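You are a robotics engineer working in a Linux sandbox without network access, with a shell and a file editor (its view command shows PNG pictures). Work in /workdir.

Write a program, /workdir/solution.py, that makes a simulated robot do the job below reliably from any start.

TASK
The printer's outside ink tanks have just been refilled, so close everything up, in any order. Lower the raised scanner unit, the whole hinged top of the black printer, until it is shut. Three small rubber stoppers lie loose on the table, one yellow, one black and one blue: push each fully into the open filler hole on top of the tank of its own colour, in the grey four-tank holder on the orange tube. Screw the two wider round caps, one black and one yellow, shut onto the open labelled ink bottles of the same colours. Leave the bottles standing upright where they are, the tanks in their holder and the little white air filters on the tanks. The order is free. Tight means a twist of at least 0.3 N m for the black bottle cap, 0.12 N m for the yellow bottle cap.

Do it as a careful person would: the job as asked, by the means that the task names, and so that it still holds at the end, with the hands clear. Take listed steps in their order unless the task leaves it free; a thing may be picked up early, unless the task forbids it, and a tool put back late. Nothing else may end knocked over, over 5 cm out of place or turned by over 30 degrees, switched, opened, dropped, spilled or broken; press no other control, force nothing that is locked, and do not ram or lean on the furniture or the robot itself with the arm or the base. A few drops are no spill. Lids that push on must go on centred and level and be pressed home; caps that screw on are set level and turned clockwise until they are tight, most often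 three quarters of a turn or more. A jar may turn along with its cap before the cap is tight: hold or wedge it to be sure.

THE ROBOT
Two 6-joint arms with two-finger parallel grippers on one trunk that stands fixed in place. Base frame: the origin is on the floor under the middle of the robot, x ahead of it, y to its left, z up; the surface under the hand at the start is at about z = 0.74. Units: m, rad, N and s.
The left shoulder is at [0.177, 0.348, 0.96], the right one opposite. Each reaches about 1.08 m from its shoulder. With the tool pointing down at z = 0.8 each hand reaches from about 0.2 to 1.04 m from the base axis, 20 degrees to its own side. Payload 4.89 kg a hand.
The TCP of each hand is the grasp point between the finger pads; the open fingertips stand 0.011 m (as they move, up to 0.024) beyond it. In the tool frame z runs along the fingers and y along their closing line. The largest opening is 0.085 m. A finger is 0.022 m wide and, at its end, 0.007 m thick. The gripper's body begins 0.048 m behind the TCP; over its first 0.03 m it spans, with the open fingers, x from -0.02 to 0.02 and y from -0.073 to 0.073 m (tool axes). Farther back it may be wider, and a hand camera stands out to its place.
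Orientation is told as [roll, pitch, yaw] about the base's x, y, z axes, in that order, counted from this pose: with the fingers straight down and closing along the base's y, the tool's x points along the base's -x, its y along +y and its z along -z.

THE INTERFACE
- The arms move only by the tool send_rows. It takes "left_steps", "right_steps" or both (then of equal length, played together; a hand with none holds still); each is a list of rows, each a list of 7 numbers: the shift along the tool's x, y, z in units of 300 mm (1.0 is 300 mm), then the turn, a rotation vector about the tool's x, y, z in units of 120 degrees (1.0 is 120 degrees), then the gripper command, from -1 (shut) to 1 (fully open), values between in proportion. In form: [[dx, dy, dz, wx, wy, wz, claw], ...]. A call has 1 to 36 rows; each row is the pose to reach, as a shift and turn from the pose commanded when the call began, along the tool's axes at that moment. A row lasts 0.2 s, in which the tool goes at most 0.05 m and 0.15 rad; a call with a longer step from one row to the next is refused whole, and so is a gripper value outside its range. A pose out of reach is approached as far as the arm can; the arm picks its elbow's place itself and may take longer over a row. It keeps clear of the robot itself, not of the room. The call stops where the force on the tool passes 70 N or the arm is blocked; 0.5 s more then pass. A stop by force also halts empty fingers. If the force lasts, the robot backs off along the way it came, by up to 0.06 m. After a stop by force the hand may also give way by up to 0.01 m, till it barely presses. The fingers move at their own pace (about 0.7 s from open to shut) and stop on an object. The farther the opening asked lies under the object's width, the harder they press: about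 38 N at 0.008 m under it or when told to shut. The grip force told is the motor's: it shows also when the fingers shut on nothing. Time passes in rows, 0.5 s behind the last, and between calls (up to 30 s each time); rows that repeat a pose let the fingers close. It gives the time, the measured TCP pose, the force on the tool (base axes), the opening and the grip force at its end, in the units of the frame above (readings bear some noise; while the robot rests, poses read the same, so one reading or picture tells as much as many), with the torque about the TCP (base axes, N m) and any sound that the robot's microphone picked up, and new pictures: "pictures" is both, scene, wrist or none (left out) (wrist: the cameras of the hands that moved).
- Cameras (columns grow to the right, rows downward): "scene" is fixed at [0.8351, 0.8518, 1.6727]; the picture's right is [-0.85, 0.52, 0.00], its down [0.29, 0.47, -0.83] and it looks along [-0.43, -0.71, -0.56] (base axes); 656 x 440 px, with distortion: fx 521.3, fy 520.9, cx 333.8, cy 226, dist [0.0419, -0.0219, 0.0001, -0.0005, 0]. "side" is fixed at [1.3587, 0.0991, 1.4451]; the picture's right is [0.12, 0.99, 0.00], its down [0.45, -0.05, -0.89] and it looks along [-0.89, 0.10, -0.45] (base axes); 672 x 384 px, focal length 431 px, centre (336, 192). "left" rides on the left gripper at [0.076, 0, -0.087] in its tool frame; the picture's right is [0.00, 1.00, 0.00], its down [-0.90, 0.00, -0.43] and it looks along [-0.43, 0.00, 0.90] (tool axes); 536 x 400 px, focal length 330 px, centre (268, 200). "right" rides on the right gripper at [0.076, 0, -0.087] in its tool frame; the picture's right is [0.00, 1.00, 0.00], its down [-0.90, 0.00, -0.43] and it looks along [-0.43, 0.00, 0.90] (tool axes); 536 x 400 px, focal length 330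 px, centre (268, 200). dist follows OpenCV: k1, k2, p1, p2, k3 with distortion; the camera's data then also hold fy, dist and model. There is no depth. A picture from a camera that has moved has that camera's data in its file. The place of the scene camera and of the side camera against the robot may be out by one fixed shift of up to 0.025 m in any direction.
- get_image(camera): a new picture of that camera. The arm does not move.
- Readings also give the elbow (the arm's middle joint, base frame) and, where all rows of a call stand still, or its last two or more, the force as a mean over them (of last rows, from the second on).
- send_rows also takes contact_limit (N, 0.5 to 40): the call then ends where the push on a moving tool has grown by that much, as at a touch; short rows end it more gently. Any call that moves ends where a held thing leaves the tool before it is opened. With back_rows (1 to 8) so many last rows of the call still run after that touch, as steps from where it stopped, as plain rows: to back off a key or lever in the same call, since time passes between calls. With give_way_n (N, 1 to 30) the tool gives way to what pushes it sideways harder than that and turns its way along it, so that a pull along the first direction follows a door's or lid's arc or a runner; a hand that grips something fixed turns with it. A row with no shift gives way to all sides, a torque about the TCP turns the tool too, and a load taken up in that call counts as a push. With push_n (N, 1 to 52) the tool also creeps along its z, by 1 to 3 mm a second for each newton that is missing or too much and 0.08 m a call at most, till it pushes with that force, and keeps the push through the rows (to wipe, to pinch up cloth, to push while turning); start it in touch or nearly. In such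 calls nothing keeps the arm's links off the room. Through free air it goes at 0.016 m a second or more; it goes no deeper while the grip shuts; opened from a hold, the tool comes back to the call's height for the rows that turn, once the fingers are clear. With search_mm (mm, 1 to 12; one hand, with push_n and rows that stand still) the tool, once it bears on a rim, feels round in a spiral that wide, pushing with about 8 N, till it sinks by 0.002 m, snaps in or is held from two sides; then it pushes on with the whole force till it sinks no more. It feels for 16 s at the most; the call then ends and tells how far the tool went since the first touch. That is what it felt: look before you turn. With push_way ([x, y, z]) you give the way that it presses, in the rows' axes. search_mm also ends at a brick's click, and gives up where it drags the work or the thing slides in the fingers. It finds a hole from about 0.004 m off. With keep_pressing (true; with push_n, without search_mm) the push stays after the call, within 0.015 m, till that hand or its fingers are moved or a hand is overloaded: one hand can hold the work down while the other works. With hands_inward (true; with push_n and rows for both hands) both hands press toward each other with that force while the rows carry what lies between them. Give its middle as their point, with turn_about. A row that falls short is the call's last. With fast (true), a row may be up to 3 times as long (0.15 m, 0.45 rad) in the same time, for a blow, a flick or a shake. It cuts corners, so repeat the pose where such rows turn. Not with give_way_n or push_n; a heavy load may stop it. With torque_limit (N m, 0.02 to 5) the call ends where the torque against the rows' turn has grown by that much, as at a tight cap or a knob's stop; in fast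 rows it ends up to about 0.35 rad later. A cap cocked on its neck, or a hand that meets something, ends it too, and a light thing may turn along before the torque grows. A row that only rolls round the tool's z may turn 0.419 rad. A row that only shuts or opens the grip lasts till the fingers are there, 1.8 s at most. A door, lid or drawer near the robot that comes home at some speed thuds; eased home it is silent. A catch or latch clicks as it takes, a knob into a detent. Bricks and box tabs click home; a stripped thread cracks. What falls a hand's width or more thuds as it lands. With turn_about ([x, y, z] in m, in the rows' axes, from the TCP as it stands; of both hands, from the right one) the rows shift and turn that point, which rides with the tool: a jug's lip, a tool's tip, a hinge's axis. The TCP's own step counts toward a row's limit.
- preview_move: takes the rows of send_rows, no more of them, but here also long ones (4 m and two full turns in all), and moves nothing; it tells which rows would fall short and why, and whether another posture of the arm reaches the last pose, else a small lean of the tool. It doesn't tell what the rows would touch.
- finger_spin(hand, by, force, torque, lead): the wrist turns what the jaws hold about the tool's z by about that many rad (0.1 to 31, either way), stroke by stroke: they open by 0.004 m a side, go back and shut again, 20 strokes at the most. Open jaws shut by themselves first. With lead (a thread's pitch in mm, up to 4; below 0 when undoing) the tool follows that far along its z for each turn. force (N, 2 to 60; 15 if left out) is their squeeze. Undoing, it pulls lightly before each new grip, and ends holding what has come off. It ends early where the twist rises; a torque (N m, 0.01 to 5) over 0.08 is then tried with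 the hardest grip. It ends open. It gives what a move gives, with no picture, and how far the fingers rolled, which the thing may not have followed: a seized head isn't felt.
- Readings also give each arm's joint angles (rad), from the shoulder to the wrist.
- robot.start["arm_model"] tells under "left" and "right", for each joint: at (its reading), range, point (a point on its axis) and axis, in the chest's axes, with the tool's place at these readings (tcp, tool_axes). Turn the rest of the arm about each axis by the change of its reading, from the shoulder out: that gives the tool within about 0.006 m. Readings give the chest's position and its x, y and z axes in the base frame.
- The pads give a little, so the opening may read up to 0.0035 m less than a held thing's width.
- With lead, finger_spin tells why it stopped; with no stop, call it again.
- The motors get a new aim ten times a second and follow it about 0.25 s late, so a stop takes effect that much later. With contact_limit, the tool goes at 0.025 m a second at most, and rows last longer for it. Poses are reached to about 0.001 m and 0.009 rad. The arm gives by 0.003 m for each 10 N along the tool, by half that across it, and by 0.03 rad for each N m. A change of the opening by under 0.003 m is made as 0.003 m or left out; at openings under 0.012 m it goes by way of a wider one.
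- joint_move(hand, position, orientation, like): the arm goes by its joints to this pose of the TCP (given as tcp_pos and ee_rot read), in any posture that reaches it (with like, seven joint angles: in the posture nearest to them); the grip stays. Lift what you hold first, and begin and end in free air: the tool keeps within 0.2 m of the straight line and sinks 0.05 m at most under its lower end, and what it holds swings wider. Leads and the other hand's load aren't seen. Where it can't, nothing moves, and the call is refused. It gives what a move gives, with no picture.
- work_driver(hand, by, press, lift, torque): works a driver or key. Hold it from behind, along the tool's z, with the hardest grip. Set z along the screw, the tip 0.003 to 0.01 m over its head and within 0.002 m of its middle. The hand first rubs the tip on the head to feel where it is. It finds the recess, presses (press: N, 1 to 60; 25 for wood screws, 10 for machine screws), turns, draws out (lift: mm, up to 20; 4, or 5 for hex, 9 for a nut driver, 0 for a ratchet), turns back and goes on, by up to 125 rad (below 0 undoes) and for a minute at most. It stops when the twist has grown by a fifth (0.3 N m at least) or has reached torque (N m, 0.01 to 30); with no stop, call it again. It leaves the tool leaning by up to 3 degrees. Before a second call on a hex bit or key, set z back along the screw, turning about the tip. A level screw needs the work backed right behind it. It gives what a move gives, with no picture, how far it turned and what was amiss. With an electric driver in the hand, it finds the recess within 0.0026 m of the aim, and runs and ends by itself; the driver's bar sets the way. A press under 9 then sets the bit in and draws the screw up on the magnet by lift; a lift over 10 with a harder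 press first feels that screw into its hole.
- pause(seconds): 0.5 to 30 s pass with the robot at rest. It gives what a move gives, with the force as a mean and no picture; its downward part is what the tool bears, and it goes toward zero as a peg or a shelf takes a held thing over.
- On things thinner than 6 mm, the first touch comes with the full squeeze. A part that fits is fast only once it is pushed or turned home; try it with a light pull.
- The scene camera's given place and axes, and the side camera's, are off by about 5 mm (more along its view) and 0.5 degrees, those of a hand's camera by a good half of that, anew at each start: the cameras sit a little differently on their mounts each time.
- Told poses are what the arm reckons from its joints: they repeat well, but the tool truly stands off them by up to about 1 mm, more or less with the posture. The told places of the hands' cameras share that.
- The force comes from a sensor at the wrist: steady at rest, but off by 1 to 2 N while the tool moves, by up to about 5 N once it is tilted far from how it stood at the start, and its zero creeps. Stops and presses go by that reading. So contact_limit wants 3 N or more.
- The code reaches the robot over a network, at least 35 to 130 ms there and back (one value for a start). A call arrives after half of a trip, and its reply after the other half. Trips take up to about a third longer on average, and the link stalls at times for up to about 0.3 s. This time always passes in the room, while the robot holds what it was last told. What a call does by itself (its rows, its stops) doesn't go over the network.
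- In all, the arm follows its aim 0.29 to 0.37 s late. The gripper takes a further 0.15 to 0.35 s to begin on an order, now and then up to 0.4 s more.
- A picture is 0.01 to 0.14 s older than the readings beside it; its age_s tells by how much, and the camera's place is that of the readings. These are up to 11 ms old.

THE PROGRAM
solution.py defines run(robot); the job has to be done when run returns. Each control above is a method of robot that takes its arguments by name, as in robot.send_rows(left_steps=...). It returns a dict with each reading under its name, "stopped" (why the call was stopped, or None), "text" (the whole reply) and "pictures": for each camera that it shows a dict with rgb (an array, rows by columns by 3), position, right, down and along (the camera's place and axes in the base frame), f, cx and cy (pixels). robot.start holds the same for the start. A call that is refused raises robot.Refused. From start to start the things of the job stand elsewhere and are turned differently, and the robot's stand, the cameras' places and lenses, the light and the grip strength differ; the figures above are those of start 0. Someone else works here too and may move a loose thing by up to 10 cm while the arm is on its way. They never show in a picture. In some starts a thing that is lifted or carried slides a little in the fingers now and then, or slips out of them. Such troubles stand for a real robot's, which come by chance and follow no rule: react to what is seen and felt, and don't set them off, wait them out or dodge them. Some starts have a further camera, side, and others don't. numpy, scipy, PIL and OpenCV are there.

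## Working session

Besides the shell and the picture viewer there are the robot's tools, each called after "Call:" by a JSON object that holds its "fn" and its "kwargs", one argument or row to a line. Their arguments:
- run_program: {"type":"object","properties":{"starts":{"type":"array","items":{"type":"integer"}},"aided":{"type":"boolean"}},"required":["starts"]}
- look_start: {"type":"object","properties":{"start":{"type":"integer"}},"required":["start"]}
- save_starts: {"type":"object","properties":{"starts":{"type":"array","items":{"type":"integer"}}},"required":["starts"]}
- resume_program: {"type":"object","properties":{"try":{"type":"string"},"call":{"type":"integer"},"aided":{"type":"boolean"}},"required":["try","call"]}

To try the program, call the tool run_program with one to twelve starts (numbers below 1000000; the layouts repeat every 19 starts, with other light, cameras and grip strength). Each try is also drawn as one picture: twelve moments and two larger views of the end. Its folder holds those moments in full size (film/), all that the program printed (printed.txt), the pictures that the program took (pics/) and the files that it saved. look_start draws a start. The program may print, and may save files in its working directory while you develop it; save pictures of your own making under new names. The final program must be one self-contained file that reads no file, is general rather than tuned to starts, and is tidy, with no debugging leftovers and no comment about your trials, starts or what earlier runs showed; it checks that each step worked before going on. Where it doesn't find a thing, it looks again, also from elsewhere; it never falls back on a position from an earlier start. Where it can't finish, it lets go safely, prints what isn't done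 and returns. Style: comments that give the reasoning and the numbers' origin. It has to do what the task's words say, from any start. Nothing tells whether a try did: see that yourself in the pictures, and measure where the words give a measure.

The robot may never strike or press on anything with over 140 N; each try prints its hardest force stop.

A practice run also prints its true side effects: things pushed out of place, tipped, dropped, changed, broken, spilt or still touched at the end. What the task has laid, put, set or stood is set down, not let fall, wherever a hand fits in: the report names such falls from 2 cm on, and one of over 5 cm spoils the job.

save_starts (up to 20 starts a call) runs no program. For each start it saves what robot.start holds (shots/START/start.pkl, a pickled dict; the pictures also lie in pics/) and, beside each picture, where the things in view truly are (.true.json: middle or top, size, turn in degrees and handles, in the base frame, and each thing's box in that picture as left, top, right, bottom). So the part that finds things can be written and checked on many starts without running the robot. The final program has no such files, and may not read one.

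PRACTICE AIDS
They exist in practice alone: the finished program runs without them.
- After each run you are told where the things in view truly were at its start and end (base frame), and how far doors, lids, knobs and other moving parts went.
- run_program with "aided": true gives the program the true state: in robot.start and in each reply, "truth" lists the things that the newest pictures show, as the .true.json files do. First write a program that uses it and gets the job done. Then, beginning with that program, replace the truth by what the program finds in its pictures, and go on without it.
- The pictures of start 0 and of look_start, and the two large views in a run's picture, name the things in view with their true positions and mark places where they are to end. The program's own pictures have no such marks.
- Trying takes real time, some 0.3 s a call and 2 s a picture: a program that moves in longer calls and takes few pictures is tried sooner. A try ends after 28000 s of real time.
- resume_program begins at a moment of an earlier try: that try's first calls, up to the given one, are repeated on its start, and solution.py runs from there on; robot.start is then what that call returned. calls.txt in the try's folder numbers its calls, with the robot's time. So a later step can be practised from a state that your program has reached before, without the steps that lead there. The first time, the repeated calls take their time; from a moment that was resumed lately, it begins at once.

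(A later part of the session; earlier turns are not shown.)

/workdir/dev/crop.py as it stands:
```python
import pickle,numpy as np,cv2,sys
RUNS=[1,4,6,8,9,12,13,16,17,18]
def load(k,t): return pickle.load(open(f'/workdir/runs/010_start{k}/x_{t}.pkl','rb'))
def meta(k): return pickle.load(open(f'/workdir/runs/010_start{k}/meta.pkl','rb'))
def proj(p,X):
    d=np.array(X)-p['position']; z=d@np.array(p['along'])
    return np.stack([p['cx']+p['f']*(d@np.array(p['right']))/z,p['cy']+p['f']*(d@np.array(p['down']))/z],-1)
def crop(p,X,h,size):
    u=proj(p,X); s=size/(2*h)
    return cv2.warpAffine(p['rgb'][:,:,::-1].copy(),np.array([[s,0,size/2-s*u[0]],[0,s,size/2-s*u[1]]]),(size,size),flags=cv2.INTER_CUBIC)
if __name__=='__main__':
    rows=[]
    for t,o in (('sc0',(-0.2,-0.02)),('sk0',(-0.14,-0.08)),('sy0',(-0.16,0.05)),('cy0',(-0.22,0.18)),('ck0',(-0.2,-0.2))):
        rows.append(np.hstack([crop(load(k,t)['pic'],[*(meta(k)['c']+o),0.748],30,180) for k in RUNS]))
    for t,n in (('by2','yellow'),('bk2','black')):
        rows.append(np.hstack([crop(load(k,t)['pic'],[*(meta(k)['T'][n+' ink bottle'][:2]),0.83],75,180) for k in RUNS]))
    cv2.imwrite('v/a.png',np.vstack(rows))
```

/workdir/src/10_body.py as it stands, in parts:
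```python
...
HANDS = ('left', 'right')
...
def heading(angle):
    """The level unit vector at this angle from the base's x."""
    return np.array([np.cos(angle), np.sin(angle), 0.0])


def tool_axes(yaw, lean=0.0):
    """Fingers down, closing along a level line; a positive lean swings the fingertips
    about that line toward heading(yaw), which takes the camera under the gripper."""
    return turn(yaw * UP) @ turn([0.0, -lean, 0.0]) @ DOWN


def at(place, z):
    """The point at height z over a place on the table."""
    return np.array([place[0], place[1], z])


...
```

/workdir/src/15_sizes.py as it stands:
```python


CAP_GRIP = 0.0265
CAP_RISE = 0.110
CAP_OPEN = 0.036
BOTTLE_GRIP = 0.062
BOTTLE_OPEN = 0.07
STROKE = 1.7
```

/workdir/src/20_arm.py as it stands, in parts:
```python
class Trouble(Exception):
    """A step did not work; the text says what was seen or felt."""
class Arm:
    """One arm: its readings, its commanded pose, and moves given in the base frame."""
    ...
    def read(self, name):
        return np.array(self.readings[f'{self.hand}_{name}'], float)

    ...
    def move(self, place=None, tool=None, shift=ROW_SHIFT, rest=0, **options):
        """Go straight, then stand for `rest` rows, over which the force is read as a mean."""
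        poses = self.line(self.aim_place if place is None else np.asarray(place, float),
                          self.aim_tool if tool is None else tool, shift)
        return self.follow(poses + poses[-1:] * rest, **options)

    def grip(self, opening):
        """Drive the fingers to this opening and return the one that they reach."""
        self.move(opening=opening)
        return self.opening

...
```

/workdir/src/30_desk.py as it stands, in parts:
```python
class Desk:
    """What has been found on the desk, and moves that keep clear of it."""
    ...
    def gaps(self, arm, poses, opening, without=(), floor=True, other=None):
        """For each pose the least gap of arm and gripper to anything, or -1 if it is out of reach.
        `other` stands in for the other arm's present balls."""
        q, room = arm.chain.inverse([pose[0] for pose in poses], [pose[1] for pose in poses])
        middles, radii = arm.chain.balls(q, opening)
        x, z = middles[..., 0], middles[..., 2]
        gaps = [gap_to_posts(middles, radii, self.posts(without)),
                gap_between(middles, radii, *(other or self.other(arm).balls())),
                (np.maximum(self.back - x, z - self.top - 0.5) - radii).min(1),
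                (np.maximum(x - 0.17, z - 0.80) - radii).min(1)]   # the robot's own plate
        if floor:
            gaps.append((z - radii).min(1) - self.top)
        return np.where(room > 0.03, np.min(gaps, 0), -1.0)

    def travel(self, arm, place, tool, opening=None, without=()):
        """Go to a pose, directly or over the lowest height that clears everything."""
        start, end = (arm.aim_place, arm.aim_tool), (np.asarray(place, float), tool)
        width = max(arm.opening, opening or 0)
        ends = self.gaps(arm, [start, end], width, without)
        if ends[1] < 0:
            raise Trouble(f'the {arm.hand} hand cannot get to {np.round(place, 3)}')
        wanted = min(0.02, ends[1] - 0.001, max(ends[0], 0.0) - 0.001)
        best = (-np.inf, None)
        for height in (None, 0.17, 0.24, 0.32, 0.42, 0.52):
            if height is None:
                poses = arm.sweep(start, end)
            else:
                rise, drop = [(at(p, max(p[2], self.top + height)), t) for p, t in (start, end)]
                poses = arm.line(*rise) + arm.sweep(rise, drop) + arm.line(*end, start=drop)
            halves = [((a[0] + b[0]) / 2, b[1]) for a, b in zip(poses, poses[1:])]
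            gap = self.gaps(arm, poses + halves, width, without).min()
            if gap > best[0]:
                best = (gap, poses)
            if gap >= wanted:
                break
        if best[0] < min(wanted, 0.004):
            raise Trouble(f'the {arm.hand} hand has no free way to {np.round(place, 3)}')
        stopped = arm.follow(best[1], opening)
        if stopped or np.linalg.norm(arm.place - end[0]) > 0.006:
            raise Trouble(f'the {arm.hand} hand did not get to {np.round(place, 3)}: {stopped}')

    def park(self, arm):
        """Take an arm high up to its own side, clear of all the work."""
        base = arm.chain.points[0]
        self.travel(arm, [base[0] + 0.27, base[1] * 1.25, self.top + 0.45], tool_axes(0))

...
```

Call:
{"fn": "run_program", "kwargs": {
  "starts": [3,5],
  "aided": true
}}

```text
start 3: the program ran to its end; ended at 183 s after 128 calls; force stops 0; side effects: none; picture: runs/013_start3/film.png
truly, at the start (base frame, m): scanner unit middle [0.904, 0.239, 0.987], turned to 31.3 degrees (shut 0.0, open 50.0); cyan tank stopper middle [0.28, -0.05, 0.748], turned -90.0 degrees; cyan ink tank middle [0.502, -0.052, 0.782], turned -90.0 degrees; yellow tank stopper middle [0.32, 0.02, 0.748], turned -90.0 degrees; yellow ink tank middle [0.458, -0.008, 0.782], turned -90.0 degrees; black tank stopper middle [0.34, -0.11, 0.748], turned -90.0 degrees; black ink tank middle [0.458, -0.052, 0.782], turned -90.0 degrees; black ink bottle middle [0.399, -0.35, 0.801], turned 66.0 degrees; yellow ink bottle middle [0.359, 0.352, 0.801], turned -133.0 degrees
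truly, at the end (base frame, m): scanner unit middle [0.904, 0.239, 0.987], turned to 31.3 degrees (shut 0.0, open 50.0); cyan tank stopper middle [0.309, 0.068, 0.745], turned 104.0 degrees; cyan ink tank middle [0.503, -0.052, 0.782], turned -90.0 degrees; yellow tank stopper middle [0.458, -0.009, 0.825], turned -133.0 degrees; yellow ink tank middle [0.458, -0.009, 0.782], turned -90.0 degrees; black tank stopper middle [0.458, -0.052, 0.825], turned -46.0 degrees; black ink tank middle [0.458, -0.052, 0.782], turned -90.0 degrees; black ink bottle middle [0.395, -0.348, 0.801], turned 48.0 degrees; yellow ink bottle middle [0.359, 0.352, 0.801], turned -133.0 degrees; funnel middle [0.525, -0.315, 0.769], turned -70.0 degrees; spray bottle trigger middle [0.505, 0.587, 0.965], turned to -0.0 degrees (shut 0.0, open 20.0); cyan bottle cap middle [0.659, -0.377, 0.858], turned -92.0 degrees; waste ink beaker middle [0.52, -0.515, 0.778], turned -90.0 degrees; cyan ink bottle middle [0.659, -0.377, 0.801], turned -92.0 degrees; magenta ink bottle middle [0.665, -0.439, 0.801], turned -84.0 degrees; yellow bottle cap middle [0.359, 0.352, 0.858], turned 108.0 degrees
truly, parts that move: scanner unit turns from 0 (shut) to 50 (open) degrees: 31.3 at the start, 31.3 to 31.3 on the way, 31.3 at the end; spray bottle trigger turns from 0 (shut) to 20 (open) degrees: -0 at the start, -0 to -0 on the way, -0 at the end; power key slides from 0 (shut) to 1 (open) mm: -0 at the start, -0 to -0 on the way, -0 at the end; control panel turns from 0 (shut) to 72 (open) degrees: 57 at the start, 57 to 57 on the way, 57 at the end; stop key slides from 0 (shut) to 1 (open) mm: -0 at the start, -0 to -0 on the way, -0 at the end
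 hand mm [-0.4  0.4 56.9] tilt 0 op 0.0364 
   RESULT set [0.852, 0.868] -79.0 -133.0
   hold left 0.009426924215802955 0.011201345064278945
   held 0.0416 [-2.5  0.8  1.7]
   run 0.319 [-0.7  0.9  0.1] 0.0 False
   run 0.944 [-0.4  0.6  0.7] -0.12 True
   tight 0.09 0.06 0.12 0.13 0.15 0.15 0.18 0.2 0.19 0.21
   yc_e t 144.3 in hand mm [ 0.1  0.  61.5] tilt 0 op 0.0364 
   RESULT yellow cap [0.85, 0.867] 108.0 -133.0
   bc_g t 165.3 in hand mm [ 3.7  0.6 18.8] tilt 0 op 0.0236 
   bc_l t 166.7 in hand mm [ 4.5  0.5 18.8] tilt 0 op 0.0236 
   bc_o t 169.3 in hand mm [ 3.6 -0.1 17.7] tilt 0 op 0.0232 
   on [ 0.4054 -0.3475  0.8889] [-0.7  0.9  4.6]
   turned [ 0.4058 -0.3468  0.8902] [-0.6 -0.2  6.6] [ 0.04  0.06 -0.04]
MOVED black bottle [-0.004  0.002] at bc_r 177.9
   bc_r t 177.9 in hand mm [-1.6 -6.8 30.4] tilt 0 op 0.0364 UNSEEN
   RESULT set [0.88, 0.896] -57.0 48.0
   hold left 0.008661493738923044 0.00760771888674305
TROUBLE the left hand cannot get to [ 0.341 -0.338  0.817]

start 5: the program ran to its end; ended at 172 s after 123 calls; force stops 0; side effects: none; picture: runs/013_start5/film.png
truly, at the start (base frame, m): scanner unit middle [1.004, 0.289, 0.987], turned to 31.3 degrees (shut 0.0, open 50.0); cyan tank stopper middle [0.38, 0.0, 0.748], turned -90.0 degrees; cyan ink tank middle [0.603, -0.002, 0.782], turned -90.0 degrees; yellow tank stopper middle [0.42, 0.07, 0.748], turned -90.0 degrees; yellow ink tank middle [0.558, 0.042, 0.782], turned -90.0 degrees; black tank stopper middle [0.44, -0.06, 0.748], turned -90.0 degrees; black ink tank middle [0.558, -0.002, 0.782], turned -90.0 degrees; black ink bottle middle [0.389, -0.305, 0.801], turned -85.0 degrees; yellow ink bottle middle [0.365, 0.293, 0.801], turned 162.0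 degrees
truly, at the end (base frame, m): scanner unit middle [1.004, 0.289, 0.987], turned to 31.3 degrees (shut 0.0, open 50.0); cyan tank stopper middle [0.37, 0.086, 0.745], turned 139.0 degrees; cyan ink tank middle [0.603, -0.002, 0.782], turned -90.0 degrees; yellow tank stopper middle [0.558, 0.043, 0.829], turned -56.0 degrees; yellow ink tank middle [0.558, 0.042, 0.782], turned -90.0 degrees; black tank stopper middle [0.54, -0.125, 0.749], turned 41.0 degrees; black ink tank middle [0.558, -0.002, 0.782], turned -90.0 degrees; black ink bottle middle [0.383, -0.299, 0.801], turned -117.0 degrees; yellow ink bottle middle [0.366, 0.291, 0.801], turned 168.0 degrees; funnel middle [0.625, -0.265, 0.769], turned -70.0 degrees; waste ink beaker middle [0.62, -0.465, 0.778], turned -90.0 degrees; spray bottle trigger middle [0.605, 0.637, 0.965], turned to -0.0 degrees (shut 0.0, open 20.0); cyan bottle cap middle [0.759, -0.327, 0.858], turned -92.0 degrees; yellow bottle cap middle [0.366, 0.291, 0.859], turned 35.0 degrees; magenta bottle cap middle [0.765, -0.389, 0.858], turned -84.0 degrees; air filter middle [0.591, 0.008, 0.83], turned -90.0 degrees
truly, parts that move: scanner unit turns from 0 (shut) to 50 (open) degrees: 31.3 at the start, 31.3 to 31.3 on the way, 31.3 at the end; spray bottle trigger turns from 0 (shut) to 20 (open) degrees: -0 at the start, -0 to -0 on the way, -0 at the end
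3.0 in hand mm [-0.6 -0.  58.2] tilt 0 op 0.0365 
   RESULT set [0.852, 0.868] -168.0 161.0
   hold left 0.01047477424948473 0.011201345064279278
   held 0.0385 [ 2.6 -2.9 -0.2]
   run -0.852 [ 3.6 -2.1  0.6] 0.05 False
   run -0.103 [ 1.4 -0.9  0. ] -0.060000000000000005 True
   tight 0.14 0.14 0.16 0.17 0.21
   yc_e t 134.6 in hand mm [-0.6 -0.4 61.1] tilt 0 op 0.0365 
   RESULT yellow cap [0.851, 0.867] 35.0 168.0
   bc_g t 155.1 in hand mm [ 2.4  0.4 17.9] tilt 0 op 0.0235 
   bc_l t 156.5 in hand mm [ 2.3 -0.1 18.3] tilt 0 op 0.0235 
   bc_o t 159.1 in hand mm [ 2.8  0.2 17.4] tilt 0 op 0.0235 
   on [ 0.3948 -0.3032  0.8887] [-0.4 -0.3  6.2]
   turned [ 0.3949 -0.3025  0.8901] [ 0.5 -0.2  6.4] [0.01 0.2  0.03]
MOVED black bottle [-0.006  0.006] at bc_r 167.9
   bc_r t 167.9 in hand mm [-0.7 -6.  30.5] tilt 0 op 0.0365 UNSEEN
   RESULT set [0.879, 0.895] -41.0 -117.0
   hold left 0.009982106933504032 0.009506768508099079
TROUBLE the left hand cannot get to [ 0.328 -0.299  0.817]
```

```bash
cd /workdir; for k in 3 5; do cut -c1-200 runs/013_start$k/printed.txt; done
```

```text
   cs_g t 10.4 in hand mm [ 0.3  0.5 17. ] tilt 2 op 0.0172 
   cs_l t 11.8 in hand mm [ 0.2  0.5 16.3] tilt 2 op 0.0172 
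TROUBLE the left hand cannot get to [ 0.502 -0.052  0.89 ]
   bs_g t 20.5 in hand mm [ 0.1 -0.1 18.5] tilt 4 op 0.0172 
   bs_l t 21.9 in hand mm [-0.3 -0.4 19.1] tilt 4 op 0.0172 
   bs_o t 23.9 in hand mm [ 0.1 -0.1 17.8] tilt 3 op 0.0172 
   bs_p t 24.9 in hand mm [-0.1 -0.3 18.8] tilt 3 op 0.018 
   in [ 0.4579 -0.0521  0.8452] [-0.6 -0.5  1.9] True
   bs_r t 29.1 in hand mm [-0.9 -0.1 53.4] tilt 0 op 0.0276 
   press [ 0.4583 -0.0528  0.8565] [-1.2 -0.2 16.3] True
   bs_s t 35.5 in hand mm [-0.4  0.4 64.6] tilt 0 op 0.04 
   RESULT black stopper [0.816, 0.833]
   ys_g t 42.6 in hand mm [-0.2 -0.5 18.1] tilt 17 op 0.0168 
   ys_l t 44.0 in hand mm [ 0.2 -0.2 17.6] tilt 17 op 0.0168 
   ys_o t 46.1 in hand mm [-0.2 -1.6 17.6] tilt 16 op 0.0168 
   ys_p t 47.1 in hand mm [ 0.  -0.5 17.2] tilt 16 op 0.0176 
   in [ 0.4588 -0.0074  0.8459] [-0.4 -1.   2.1] True
   ys_r t 51.3 in hand mm [-2.2 -3.9 51.8] tilt 24 op 0.0284 
   press [ 0.4582 -0.0069  0.8565] [-1.8  1.  16.8] True
   ys_s t 57.7 in hand mm [ 1.2 -2.2 64.3] tilt 0 op 0.04 
   RESULT yellow stopper [0.816, 0.833]
   yc_g t 71.8 in hand mm [-0.2  0.3 18.8] tilt 0 op 0.0236 
   yc_l t 73.2 in hand mm [-0.5  0.4 18.5] tilt 0 op 0.0236 
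   yc_o t 77.0 in hand mm [-0.9 -0.1 18.5] tilt 0 op 0.0236 
   on [0.3596 0.3513 0.8802] [-0.1 -0.3  5.2]
   turned [0.3592 0.3518 0.8791] [-0.9 -0.3  5.9] [-0.13 -0.06  0.  ]
   yc_r t 85.6 in hand mm [-0.4  0.4 56.9] tilt 0 op 0.0364 
   RESULT set [0.852, 0.868] -79.0 -133.0
   hold left 0.009426924215802955 0.011201345064278945
   held 0.0416 [-2.5  0.8  1.7]
   run 0.319 [-0.7  0.9  0.1] 0.0 False
   run 0.944 [-0.4  0.6  0.7] -0.12 True
   tight 0.09 0.06 0.12 0.13 0.15 0.15 0.18 0.2 0.19 0.21
   yc_e t 144.3 in hand mm [ 0.1  0.  61.5] tilt 0 op 0.0364 
   RESULT yellow cap [0.85, 0.867] 108.0 -133.0
   bc_g t 165.3 in hand mm [ 3.7  0.6 18.8] tilt 0 op 0.0236 
   bc_l t 166.7 in hand mm [ 4.5  0.5 18.8] tilt 0 op 0.0236 
   bc_o t 169.3 in hand mm [ 3.6 -0.1 17.7] tilt 0 op 0.0232 
   on [ 0.4054 -0.3475  0.8889] [-0.7  0.9  4.6]
   turned [ 0.4058 -0.3468  0.8902] [-0.6 -0.2  6.6] [ 0.04  0.06 -0.04]
MOVED black bottle [-0.004  0.002] at bc_r 177.9
   bc_r t 177.9 in hand mm [-1.6 -6.8 30.4] tilt 0 op 0.0364 UNSEEN
   RESULT set [0.88, 0.896] -57.0 48.0
   hold left 0.008661493738923044 0.00760771888674305
TROUBLE the left hand cannot get to [ 0.341 -0.338  0.817]
                                                                                                                                                                                                        
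   cs_g t 10.7 in hand mm [ 0.4  0.1 17.2] tilt 5 op 0.0173 
   cs_l t 12.1 in hand mm [ 0.9 -0.2 17.4] tilt 5 op 0.0173 
TROUBLE the left hand cannot get to [ 0.602 -0.002  0.89 ]
MOVED yellow stopper [-0.008  0.018] at bs_a0 16.4
   bs_g t 21.3 in hand mm [ 0.3 -0.3 16. ] tilt 2 op 0.0173 
   bs_l t 22.8 in hand mm [ 0.3  0.3 15.8] tilt 2 op 0.0173 
   bs_o t 24.8 in hand mm [ 0.8  0.7 15.7] tilt 1 op 0.0173 
   bs_p t 25.8 in hand mm [ 0.6  0.4 16.2] tilt 1 op 0.0175 
   in [ 0.5585 -0.002   0.8452] [ 0.2 -0.6  1.5] True
   bs_r t 30.1 in hand mm [101.  -73.9 131. ] tilt 50 op 0.0275 
   press [ 0.5575 -0.0022  0.8499] [-0.1 -0.2 -0.1] False
   bs_s t 36.5 in hand mm [-74.3 -99.  140.9] tilt 50 op 0.04 
   RESULT black stopper [0.735, 0.762]
   ys_g t 43.2 in hand mm [ 0.5  0.7 18.3] tilt 95 op 0.0165 
   ys_l t 44.6 in hand mm [ 0.4  0.3 17.2] tilt 95 op 0.0165 
   ys_o t 46.6 in hand mm [-0.   0.6 18.7] tilt 95 op 0.0165 
   ys_p t 47.6 in hand mm [-0.2  0.7 18.9] tilt 95 op 0.0168 
   in [0.5583 0.0417 0.8457] [-0.5 -0.2  1. ] True
   ys_r t 51.8 in hand mm [-1.2  1.  51.5] tilt 85 op 0.028 
   press [0.5589 0.0414 0.859 ] [-1.5 -0.4 18. ] False
   ys_s t 58.3 in hand mm [-1.5 -0.3 61.4] tilt 79 op 0.04 
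   RESULT yellow stopper [0.817, 0.84]
   yc_g t 71.0 in hand mm [-0.2 -0.  18.3] tilt 0 op 0.0235 
   yc_l t 72.4 in hand mm [-0.1  0.1 18.7] tilt 0 op 0.0235 
   yc_o t 74.3 in hand mm [ 0.  -0.  17.8] tilt 0 op 0.0235 
   on [0.3652 0.2928 0.8798] [ 0.2 -0.3  2.5]
   turned [0.3654 0.2933 0.8786] [-0.8 -1.3  4.8] [ 0.11 -0.08  0.03]
   yc_r t 83.0 in hand mm [-0.6 -0.  58.2] tilt 0 op 0.0365 
   RESULT set [0.852, 0.868] -168.0 161.0
   hold left 0.01047477424948473 0.011201345064279278
   held 0.0385 [ 2.6 -2.9 -0.2]
   run -0.852 [ 3.6 -2.1  0.6] 0.05 False
   run -0.103 [ 1.4 -0.9  0. ] -0.060000000000000005 True
   tight 0.14 0.14 0.16 0.17 0.21
   yc_e t 134.6 in hand mm [-0.6 -0.4 61.1] tilt 0 op 0.0365 
   RESULT yellow cap [0.851, 0.867] 35.0 168.0
   bc_g t 155.1 in hand mm [ 2.4  0.4 17.9] tilt 0 op 0.0235 
   bc_l t 156.5 in hand mm [ 2.3 -0.1 18.3] tilt 0 op 0.0235 
   bc_o t 159.1 in hand mm [ 2.8  0.2 17.4] tilt 0 op 0.0235 
   on [ 0.3948 -0.3032  0.8887] [-0.4 -0.3  6.2]
   turned [ 0.3949 -0.3025  0.8901] [ 0.5 -0.2  6.4] [0.01 0.2  0.03]
MOVED black bottle [-0.006  0.006] at bc_r 167.9
   bc_r t 167.9 in hand mm [-0.7 -6.  30.5] tilt 0 op 0.0365 UNSEEN
   RESULT set [0.879, 0.895] -41.0 -117.0
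   hold left 0.009982106933504032 0.009506768508099079
TROUBLE the left hand cannot get to [ 0.328 -0.299  0.817]
                                                                                                                                                                                                        
```

```bash
cd /workdir && python - <<'E'
import pickle,numpy as np,cv2
ims=[]
for run,tags in (('013_start5','bs_b0,bs_g,bs_o,bs_p,bs_r'),('013_start3','ys_b0,ys_g,ys_o,ys_p,ys_r'),('013_start3','bs_b0,bs_g,bs_o,bs_p,bs_r')):
    row=[]
    for t in tags.split(','):
        d=pickle.load(open(f'runs/{run}/x_{t}.pkl','rb')); im=d['pic']['rgb'][130:310,178:358,::-1]
        im=cv2.resize(im,None,fx=2.1,fy=2.1,interpolation=cv2.INTER_CUBIC); im=(255*(im/255.)**0.7).astype(np.uint8); cv2.putText(im,t,(5,20),0,0.7,(0,255,0),2); row.append(im)
        if t=='bs_r': print(d['st']['text'][-600:])
    ims.append(np.hstack(row))
cv2.imwrite('v/a.png',np.vstack(ims))
E
sed -n 14,34p runs/013_start5/calls.txt
```

```text
.0275
left_finger_force: 0.1
left_joint angles: [0.496, 0.51, 0.0, 1.623, 2.136, 1.571, 1.281]
left_elbow: [0.2391, 0.3152, 1.3311]
right_tcp_pos: [0.33, -0.5249, 1.19]
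right_ee_rot: [0.0, 0.0, 0.0]
right_wrist_force: [-0.2, -0.3, 0.8]
right_wrist_torque: [0.05, -0.04, 0.0]
right_opening: 0.0395
right_finger_force: 0.0
right_joint angles: [-0.852, -0.545, 0.0, 1.834, 1.29, 1.571, -0.852]
right_elbow: [-0.08, -0.25, 1.3241]
left joints allow a turn about the tool's z of: [4.189, -1.745]
chest position: [0.0001, -0.0, 0.9599]
chest axes: [[1.0, 0.0, 0.0001], [0.0, 1.0, 0.0], [-0.0001, 0.0, 1.0]]
ning: 0.0276
left_finger_force: 0.0
left_joint angles: [0.653, 0.436, 0.0, 1.744, 2.183, 1.569, 1.436]
left_elbow: [0.1981, 0.305, 1.345]
right_tcp_pos: [0.3295, -0.5247, 1.1901]
right_ee_rot: [0.0, 0.0, 0.0]
right_wrist_force: [-0.1, -0.2, 0.0]
right_wrist_torque: [0.04, 0.01, -0.02]
right_opening: 0.04
right_finger_force: 0.1
right_joint angles: [-0.852, -0.545, 0.0, 1.834, 1.29, 1.571, -0.852]
right_elbow: [-0.08, -0.2501, 1.323]
left joints allow a turn about the tool's z of: [4.363, -1.571]
chest position: [0.0, 0.0001, 0.96]
chest axes: [[1.0, 0.0, 0.0], [0.0, 1.0, 0.0], [0.0, 0.0, 1.0]]
14 16.6 s get_image
15 17.7 s send_rows
16 17.8 s get_image
17 19.1 s send_rows
18 21.3 s send_rows
19 21.4 s get_image
20 22.8 s send_rows
21 22.9 s get_image
22 24.8 s send_rows
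23 24.9 s get_image
24 25.8 s send_rows
25 25.9 s get_image
26 27.9 s send_rows
27 29.2 s send_rows
28 30.1 s send_rows
29 30.2 s get_image
30 33.3 s send_rows
31 35.0 s send_rows
32 36.5 s send_rows
33 36.6 s get_image
34 38.6 s send_rows
```

View /workdir/v/a.png

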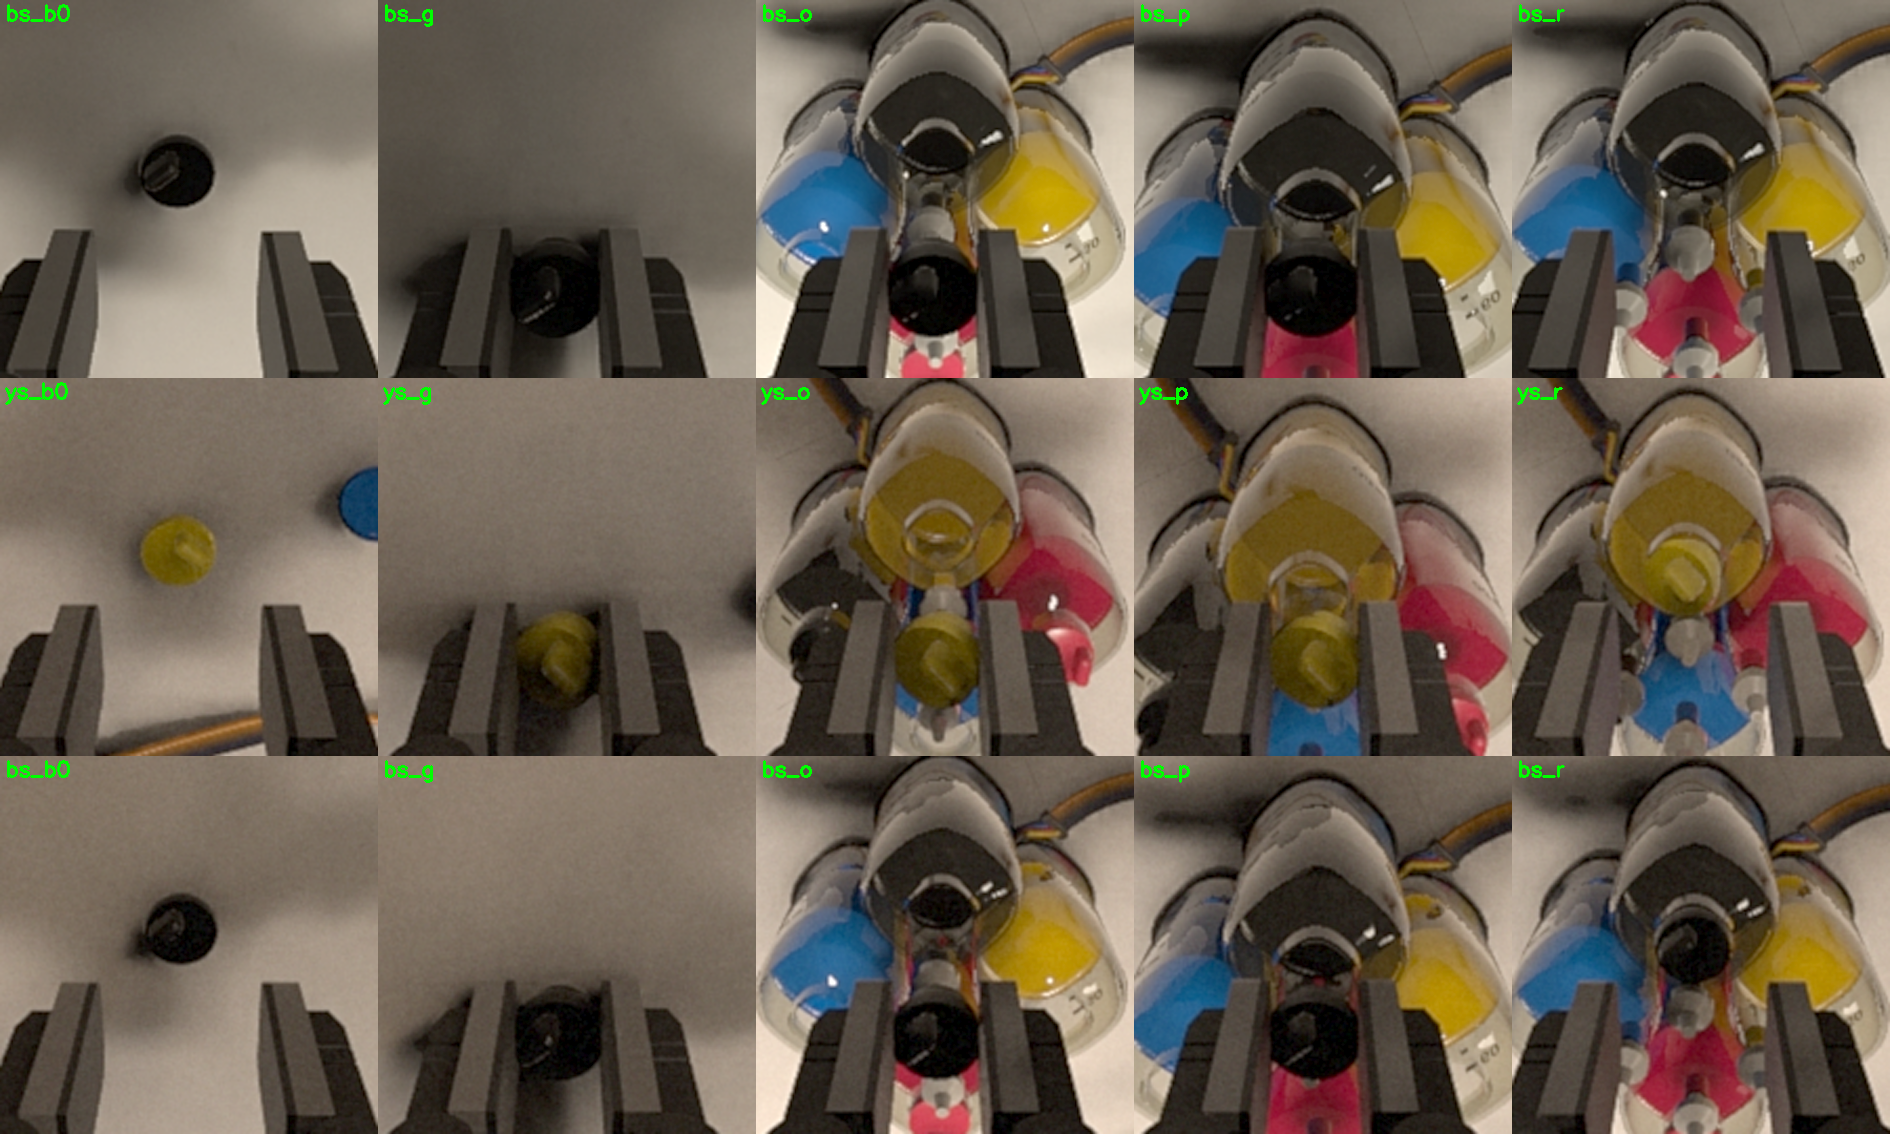

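```bash
cd /workdir && cat > dev/h.py <<'E'

import pickle
np.set_printoptions(precision=4,suppress=True,linewidth=200)
class H:
    def __init__(s,robot):
        s.robot=robot; s.rd=dict(robot.start); s.arms=[Arm(robot,h,s.rd) for h in HANDS]; s.T={}
    def pic(s,a,tag,name=None):
        o=s.robot.get_image(camera=a.hand); s.T.update({t['name']:t for t in o['truth']})
        pickle.dump(dict(pic=o['pictures'][a.hand],st={k:v for k,v in s.rd.items() if k!='pictures'},truth=o['truth']),open(f'x_{tag}.pkl','wb'))
        if name:
            t=[t for t in o['truth'] if t['name']==name]
            if not t: print(tag,'unseen',a.place,a.opening); return
            t=t[0]; e=a.tool.T@(np.array(t['centre'])-a.place)
            print(tag,'p',a.place,'F',a.force,'op',a.opening,'| c',t['centre'],t['foot_top_z'],'hand',(e*1000).round(1),'tilt',t.get('tilt'),'yaw',t.get('yaw'),[l for l in s.rd['text'].split('\n') if 'heard' in l] or '')
            return e
E
cat > dev/a4.py <<'E'
def run(robot):
    h=H(robot); L,R=h.arms; n='black tank stopper'
    L.aim_opening=0.012
    h.pic(L,'a',n); L.grip(0.028); h.pic(L,'b',n); L.move(rest=2); h.pic(L,'c',n); L.move(L.place+[0,0,0.035]); h.pic(L,'d',n)
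E
cat src/10_body.py src/15_sizes.py src/20_arm.py src/30_desk.py dev/h.py dev/a4.py > solution.py
```

```text
(no output)
```

Call:
{"fn": "resume_program", "kwargs": {
  "try": "013_start5",
  "call": 26,
  "aided": true
}}

```text
start 5: the program ran to its end; ended at 32 s after 7 calls; force stops 0; side effects: none; picture: runs/014_start5/film.png
truly, at the start (base frame, m): scanner unit middle [1.004, 0.289, 0.987], turned to 31.3 degrees (shut 0.0, open 50.0); cyan tank stopper middle [0.38, 0.0, 0.748], turned -90.0 degrees; cyan ink tank middle [0.603, -0.002, 0.782], turned -90.0 degrees; yellow tank stopper middle [0.42, 0.07, 0.748], turned -90.0 degrees; yellow ink tank middle [0.558, 0.042, 0.782], turned -90.0 degrees; black tank stopper middle [0.44, -0.06, 0.748], turned -90.0 degrees; black ink tank middle [0.558, -0.002, 0.782], turned -90.0 degrees; black ink bottle middle [0.389, -0.305, 0.801], turned -85.0 degrees; yellow ink bottle middle [0.365, 0.293, 0.801], turned 162.0 degrees
truly, at the end (base frame, m): scanner unit middle [1.004, 0.289, 0.987], turned to 31.3 degrees (shut 0.0, open 50.0); cyan tank stopper middle [0.37, 0.086, 0.745], turned 139.0 degrees; cyan ink tank middle [0.603, -0.002, 0.782], turned -90.0 degrees; yellow tank stopper middle [0.412, 0.088, 0.749], turned 106.0 degrees; yellow ink tank middle [0.558, 0.042, 0.782], turned -90.0 degrees; black tank stopper middle [0.516, -0.095, 0.749], turned 137.0 degrees; black ink tank middle [0.558, -0.002, 0.782], turned -90.0 degrees; black ink bottle middle [0.389, -0.305, 0.801], turned -85.0 degrees; yellow ink bottle middle [0.365, 0.293, 0.801], turned 162.0 degrees; air filter middle [0.569, 0.008, 0.83], turned -90.0 degrees; air filter middle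 [0.591, 0.008, 0.83], turned -90.0 degrees; air filter middle [0.569, 0.032, 0.83], turned -90.0 degrees; air filter middle [0.591, 0.032, 0.83], turned -90.0 degrees; magenta tank stopper middle [0.603, 0.042, 0.825], turned -90.0 degrees; magenta ink tank middle [0.603, 0.042, 0.782], turned -90.0 degrees; ink tank holder middle [0.58, 0.02, 0.746], turned -90.0 degrees
truly, parts that move: scanner unit turns from 0 (shut) to 50 (open) degrees: 31.3 at the start, 31.3 to 31.3 on the way, 31.3 at the end
a p [ 0.5584 -0.002   0.8452] F [ 0.2 -0.6  1.5] op 0.018 | c [0.558, -0.002, 0.829] [0.821, 0.838] hand [ 0.3  0.3 16.2] tilt 1 yaw -49.0 
b p [ 0.5584 -0.002   0.8451] F [-0.1 -0.4 -0.3] op 0.0275 | c [0.517, -0.106, 0.75] [0.737, 0.762] hand [102.8 -44.1  95.2] tilt 26 yaw 145.0 
c p [ 0.5584 -0.002   0.8452] F [-0.2 -0.6 -0.3] op 0.0275 | c [0.516, -0.095, 0.749] [0.734, 0.764] hand [ 95.7 -35.6  96.3] tilt 50 yaw 137.0 
d p [ 0.5583 -0.0016  0.8794] F [-0.4  0.4 -0.2] op 0.0275 | c [0.516, -0.095, 0.749] [0.734, 0.764] hand [ 95.9 -35.9 130.5] tilt 50 yaw 137.0
```

```bash
cd /workdir && cat > dev/c2.py <<'E'
import sys; sys.path.insert(0,'dev')
from crop import *
import json,glob
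def rect(p,c,z,half,res):
    g=np.arange(-half,half,res)+res/2
    X=np.stack(np.meshgrid(c[0]-g,c[1]-g,indexing='ij'),-1); X=np.dstack([X,np.full(X.shape[:2],z)])
    u=proj(p,X).astype(np.float32); return cv2.remap(p['rgb'][:,:,::-1].copy(),u[...,0],u[...,1],cv2.INTER_CUBIC)
if __name__=='__main__':
    rows=[]
    for z in (0.7485,0.757):
        row=[]
        for run in ('013_start3','013_start5'):
            for t,n in (('cs_b0','cyan'),('bs_b0','black'),('ys_b0','yellow')):
                d=pickle.load(open(f'runs/{run}/x_{t}.pkl','rb')); T=[x for x in d['truth'] if x['name']==n+' tank stopper'][0]
                if z==0.757: print(T)
                im=rect(d['pic'],T['centre'],z,0.016,0.0001); im=(255*(im/255.)**0.6).astype(np.uint8); row.append(im)
        rows.append(np.hstack(row))
    cv2.imwrite('v/a.png',np.vstack(rows))
E
python dev/c2.py
```

```text
{'name': 'cyan tank stopper', 'centre': [0.28, -0.05, 0.748], 'size': [0.018, 0.018, 0.017], 'yaw': -90.0, 'tilt': 0, 'foot_top_z': [0.74, 0.757]}
{'name': 'black tank stopper', 'centre': [0.34, -0.11, 0.748], 'size': [0.018, 0.018, 0.017], 'yaw': -90.0, 'tilt': 0, 'foot_top_z': [0.74, 0.757]}
{'name': 'yellow tank stopper', 'centre': [0.32, 0.02, 0.748], 'size': [0.018, 0.018, 0.017], 'yaw': -90.0, 'tilt': 0, 'foot_top_z': [0.74, 0.757]}
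{'name': 'cyan tank stopper', 'centre': [0.38, 0.0, 0.748], 'size': [0.018, 0.018, 0.017], 'yaw': -90.0, 'tilt': 0, 'foot_top_z': [0.74, 0.757]}
{'name': 'black tank stopper', 'centre': [0.44, -0.06, 0.748], 'size': [0.018, 0.018, 0.017], 'yaw': -90.0, 'tilt': 0, 'foot_top_z': [0.74, 0.757]}
{'name': 'yellow tank stopper', 'centre': [0.412, 0.088, 0.749], 'size': [0.018, 0.018, 0.017], 'yaw': 106.0, 'tilt': 99, 'foot_top_z': [0.737, 0.761]}
```

View /workdir/v/a.png

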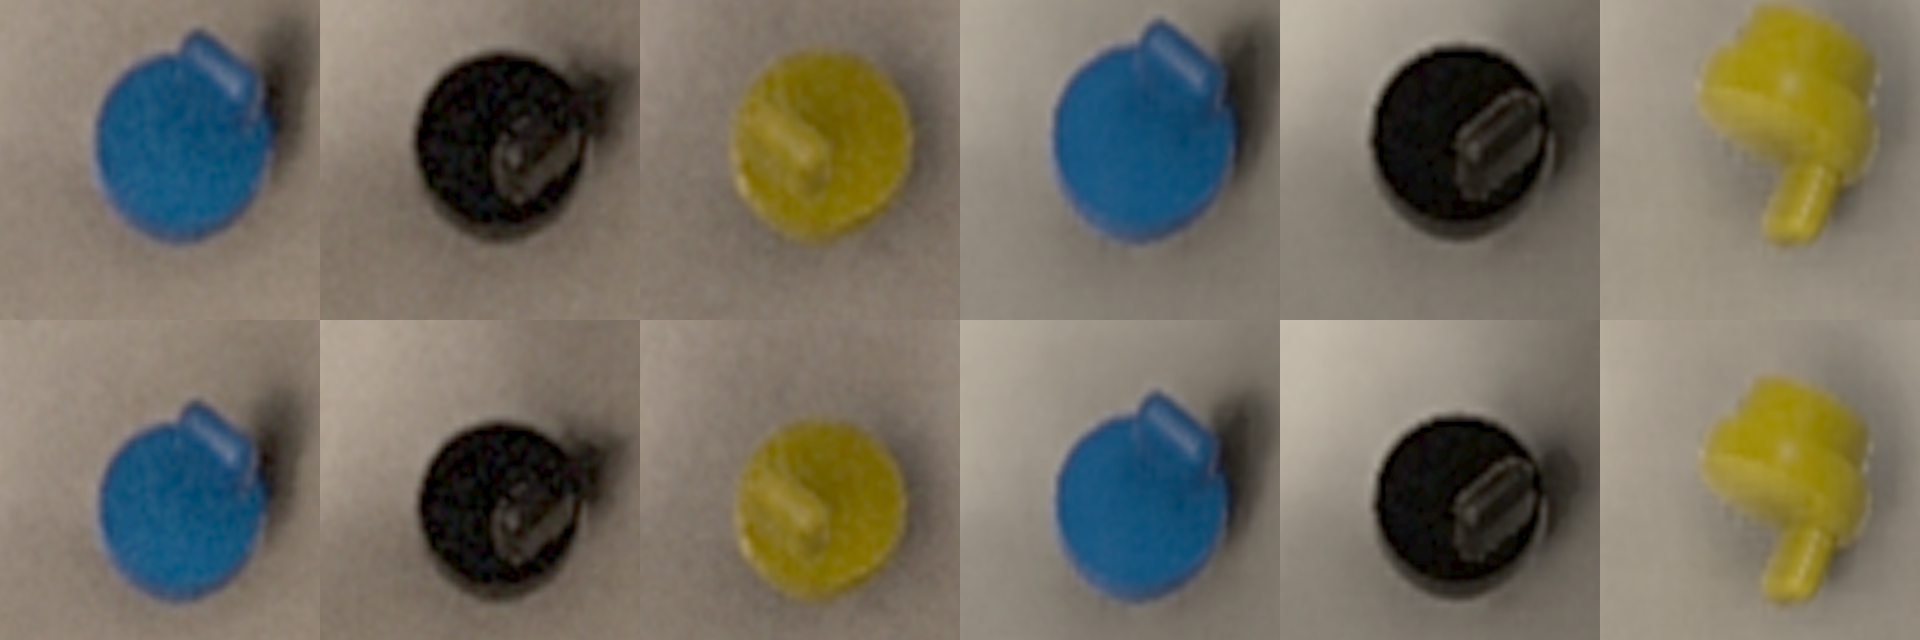

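```bash
cd /workdir && python - <<'E'
import re
s=open('src/30_desk.py').read()
s=s.replace("""        if stopped or np.linalg.norm(arm.place - end[0]) > 0.006:
            raise Trouble(f'the {arm.hand} hand did not get to {np.round(place, 3)}: {stopped}')
""","""        if stopped or np.linalg.norm(arm.place - end[0]) > 0.015:
            raise Trouble(f'the {arm.hand} hand did not get to {np.round(place, 3)}: {stopped}')
        if np.linalg.norm(arm.place - end[0]) > 0.0015:
            arm.steer(end[0])
""")
s=s.replace("(np.maximum(self.back - x, z - self.top - 0.5) - radii).min(1),","(np.maximum(self.back - x, z - self.top - 0.5) - radii).min(1),")
open('src/30_desk.py','w').write(s)
s=open('src/20_arm.py').read()
s=s.replace("""    def grip(self""","""    def steer(self, place, **options):
        \"\"\"Move in free air by what is missing from the measured place, not from the commanded one.\"\"\"
        self.aim_place = self.place
        return self.move(place, **options)

    def grip(self""")
open('src/20_arm.py','w').write(s)
E
cat > dev/a5.py <<'E'
def run(robot):
    h=H(robot); L,R=h.arms; D=Desk(h.arms)
    T={t['name']:np.array(t['centre']) for t in robot.start['truth']}
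    c=np.round((T['black ink tank'][:2]+0.0225-[0.03,0.02])/0.05)*0.05+[0.03,0.02]
    D.park(R)
    for col,az,yaw,ea,eo,ei in (('cyan',-45,45,0,0,(0,0)),('black',-135,-45,20,0.0015,(0.0015,0)),('yellow',135,45,-20,-0.0015,(0,-0.002))):
        n=col+' tank stopper'; az=np.radians(az); yaw=np.radians(yaw)
        p=T[n][:2]+(0.005+eo)*heading(az)[:2]; t=tool_axes(yaw+np.radians(ea))
        D.travel(L,at(p,0.9),t,0.016); L.steer(at(p,0.80)); h.pic(L,col+'0',n); L.steer(at(p,0.7738),shift=0.015); h.pic(L,col+'1',n)
        L.grip(0); h.pic(L,col+'2',n); L.move(at(p,0.9))
        g=c+0.0222*np.sqrt(2)*heading(az)[:2]; t=tool_axes(yaw)
        D.travel(L,at(g,0.89),t); e=h.pic(L,col+'3',n)
        p=g-(t@e)[:2]+ei; L.steer(at(p,0.864)); h.pic(L,col+'4',n)
        L.move(at(p,0.84),contact_limit=8); h.pic(L,col+'5',n)
        L.move(at(p,0.838),contact_limit=22); h.pic(L,col+'6',n)
        L.move(L.aim_place+[0,0,0.003]); L.grip(0.012); h.pic(L,col+'7',n); L.move(at(p,0.89)); h.pic(L,col+'8',n)
    print([(k,v['centre']) for k,v in h.T.items() if 'filter' in k or 'holder' in k])
E
cat src/10_body.py src/15_sizes.py src/20_arm.py src/30_desk.py dev/h.py dev/a5.py > solution.py
```

```text
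(no output)
```

Call:
{"fn": "run_program", "kwargs": {
  "starts": [5],
  "aided": true
}}

```text
start 5: the program ran to its end; ended at 58 s after 65 calls; force stops 0; side effects: none; picture: runs/015_start5/film.png
truly, at the start (base frame, m): scanner unit middle [1.004, 0.289, 0.987], turned to 31.3 degrees (shut 0.0, open 50.0); cyan tank stopper middle [0.38, 0.0, 0.748], turned -90.0 degrees; cyan ink tank middle [0.603, -0.002, 0.782], turned -90.0 degrees; yellow tank stopper middle [0.42, 0.07, 0.748], turned -90.0 degrees; yellow ink tank middle [0.558, 0.042, 0.782], turned -90.0 degrees; black tank stopper middle [0.44, -0.06, 0.748], turned -90.0 degrees; black ink tank middle [0.558, -0.002, 0.782], turned -90.0 degrees; black ink bottle middle [0.389, -0.305, 0.801], turned -85.0 degrees; yellow ink bottle middle [0.365, 0.293, 0.801], turned 162.0 degrees
truly, at the end (base frame, m): scanner unit middle [1.004, 0.289, 0.987], turned to 31.3 degrees (shut 0.0, open 50.0); cyan tank stopper middle [0.603, -0.003, 0.825], turned -95.0 degrees; cyan ink tank middle [0.603, -0.003, 0.782], turned -90.0 degrees; yellow tank stopper middle [0.558, 0.041, 0.825], turned -95.0 degrees; yellow ink tank middle [0.558, 0.041, 0.782], turned -90.0 degrees; black tank stopper middle [0.559, -0.002, 0.825], turned -85.0 degrees; black ink tank middle [0.559, -0.002, 0.782], turned -90.0 degrees; black ink bottle middle [0.389, -0.305, 0.801], turned -85.0 degrees; yellow ink bottle middle [0.365, 0.293, 0.801], turned 162.0 degrees; air filter middle [0.569, 0.031, 0.83], turned -90.0 degrees; air filter middle [0.592, 0.032, 0.83], turned -90.0 degrees; air filter middle [0.57, 0.008, 0.83], turned -90.0 degrees; air filter middle [0.591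, 0.007, 0.83], turned -90.0 degrees; magenta tank stopper middle [0.603, 0.042, 0.825], turned -90.0 degrees; magenta ink tank middle [0.603, 0.042, 0.782], turned -90.0 degrees; ink tube middle [0.619, 0.161, 0.819]
truly, parts that move: scanner unit turns from 0 (shut) to 50 (open) degrees: 31.3 at the start, 31.3 to 31.3 on the way, 31.3 at the end; computer power button slides from 0 (shut) to 2 (open) mm: -0 at the start, -0 to -0 on the way, -0 at the end
 ] F [-0.1 -0.2  0.7] op 0.016 | c [0.44, -0.06, 0.749] [0.74, 0.757] hand [-2.1  5.7 25. ] tilt 0 yaw -90.0 
black2 p [ 0.4358 -0.0644  0.7743] F [1.5 0.6 2.2] op 0.0035 | c [0.438, -0.061, 0.749] [0.74, 0.757] hand [-0.8  4.1 25.3] tilt 2 yaw -65.0 
black3 p [ 0.558  -0.0027  0.89  ] F [ 0.3 -0.2  0.2] op 0.0035 | c [0.561, 0.0, 0.864] [0.855, 0.873] hand [-0.3  4.1 26. ] tilt 2 yaw -85.0 
black4 p [ 0.5558 -0.005   0.8637] F [ 0.1 -0.7 -0.1] op 0.004 | c [0.559, -0.002, 0.838] [0.829, 0.847] hand [-0.2  4.4 25.7] tilt 2 yaw -85.0 
black5 p [ 0.5561 -0.0052  0.8573] F [ 0.4 -0.1 -1.4] op 0.004 | c [0.56, -0.002, 0.832] [0.823, 0.841] hand [-0.6  5.1 25.3] tilt 2 yaw -85.0 ['heard: snap']
black6 p [ 0.5553 -0.0057  0.8527] F [-0.2  0.   1.6] op 0.004 | c [0.559, -0.003, 0.827] [0.818, 0.836] hand [-0.7  4.5 25.7] tilt 2 yaw -85.0 
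black7 p [ 0.5555 -0.0045  0.8548] F [ 0.  -0.2  0.4] op 0.012 | c [0.559, -0.002, 0.825] [0.816, 0.833] hand [-0.8  4.3 29.8] tilt 0 yaw -85.0 
black8 p [ 0.5564 -0.0031  0.8892] F [-0.3  0.5 -0.2] op 0.012 | c [0.559, -0.002, 0.825] [0.816, 0.833] hand [-1.2  2.8 64.2] tilt 0 yaw -85.0 
yellow0 p [0.417  0.0724 0.7999] F [-0.2 -0.3  0.1] op 0.016 | c [0.42, 0.07, 0.748] [0.74, 0.757] hand [-2.  -3.5 51.9] tilt 0 yaw -90.0 
yellow1 p [0.4171 0.0729 0.7739] F [ 0.5 -0.3  1. ] op 0.016 | c [0.42, 0.07, 0.749] [0.74, 0.757] hand [-1.5 -3.9 24.9] tilt 1 yaw -90.0 
yellow2 p [0.418  0.073  0.7742] F [-0.3  0.3  0.6] op 0.0035 | c [0.418, 0.068, 0.749] [0.74, 0.757] hand [ 2.  -4.6 25.2] tilt 0 yaw -115.0 
yellow3 p [0.5585 0.0423 0.8888] F [-0.5  0.2  0.1] op 0.0035 | c [0.56, 0.038, 0.863] [0.855, 0.872] hand [ 1.9 -4.2 25.8] tilt 0 yaw -95.0 
yellow4 p [0.5562 0.0444 0.8642] F [ 0.  -0.6  0. ] op 0.004 | c [0.558, 0.04, 0.839] [0.83, 0.847] hand [ 1.8 -4.5 25.2] tilt 0 yaw -95.0 
yellow5 p [0.5562 0.0443 0.8586] F [-0.3  0.3  0.6] op 0.004 | c [0.558, 0.04, 0.833] [0.824, 0.842] hand [ 1.7 -4.3 25.6] tilt 2 yaw -95.0 
yellow6 p [0.5561 0.0448 0.8505] F [ 0.1 -0.1  2.9] op 0.004 | c [0.558, 0.041, 0.825] [0.816, 0.834] hand [ 1.4 -4.1 25.5] tilt 0 yaw -95.0 ['heard: snap']
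yellow7 p [0.5562 0.044  0.8524] F [ 0.  -0.1  0.3] op 0.012 | c [0.559, 0.039, 0.825] [0.817, 0.834] hand [ 1.4 -5.8 27.4] tilt 1 yaw -95.0 
yellow8 p [0.5558 0.0442 0.889 ] F [-0.4 -0.4 -0.1] op 0.012 | c [0.558, 0.041, 0.825] [0.816, 0.833] hand [ 0.4 -4.1 64. ] tilt 0 yaw -95.0 
[('air filter', [0.591, 0.007, 0.83]), ('ink tank holder', [0.58, 0.02, 0.746])]
```

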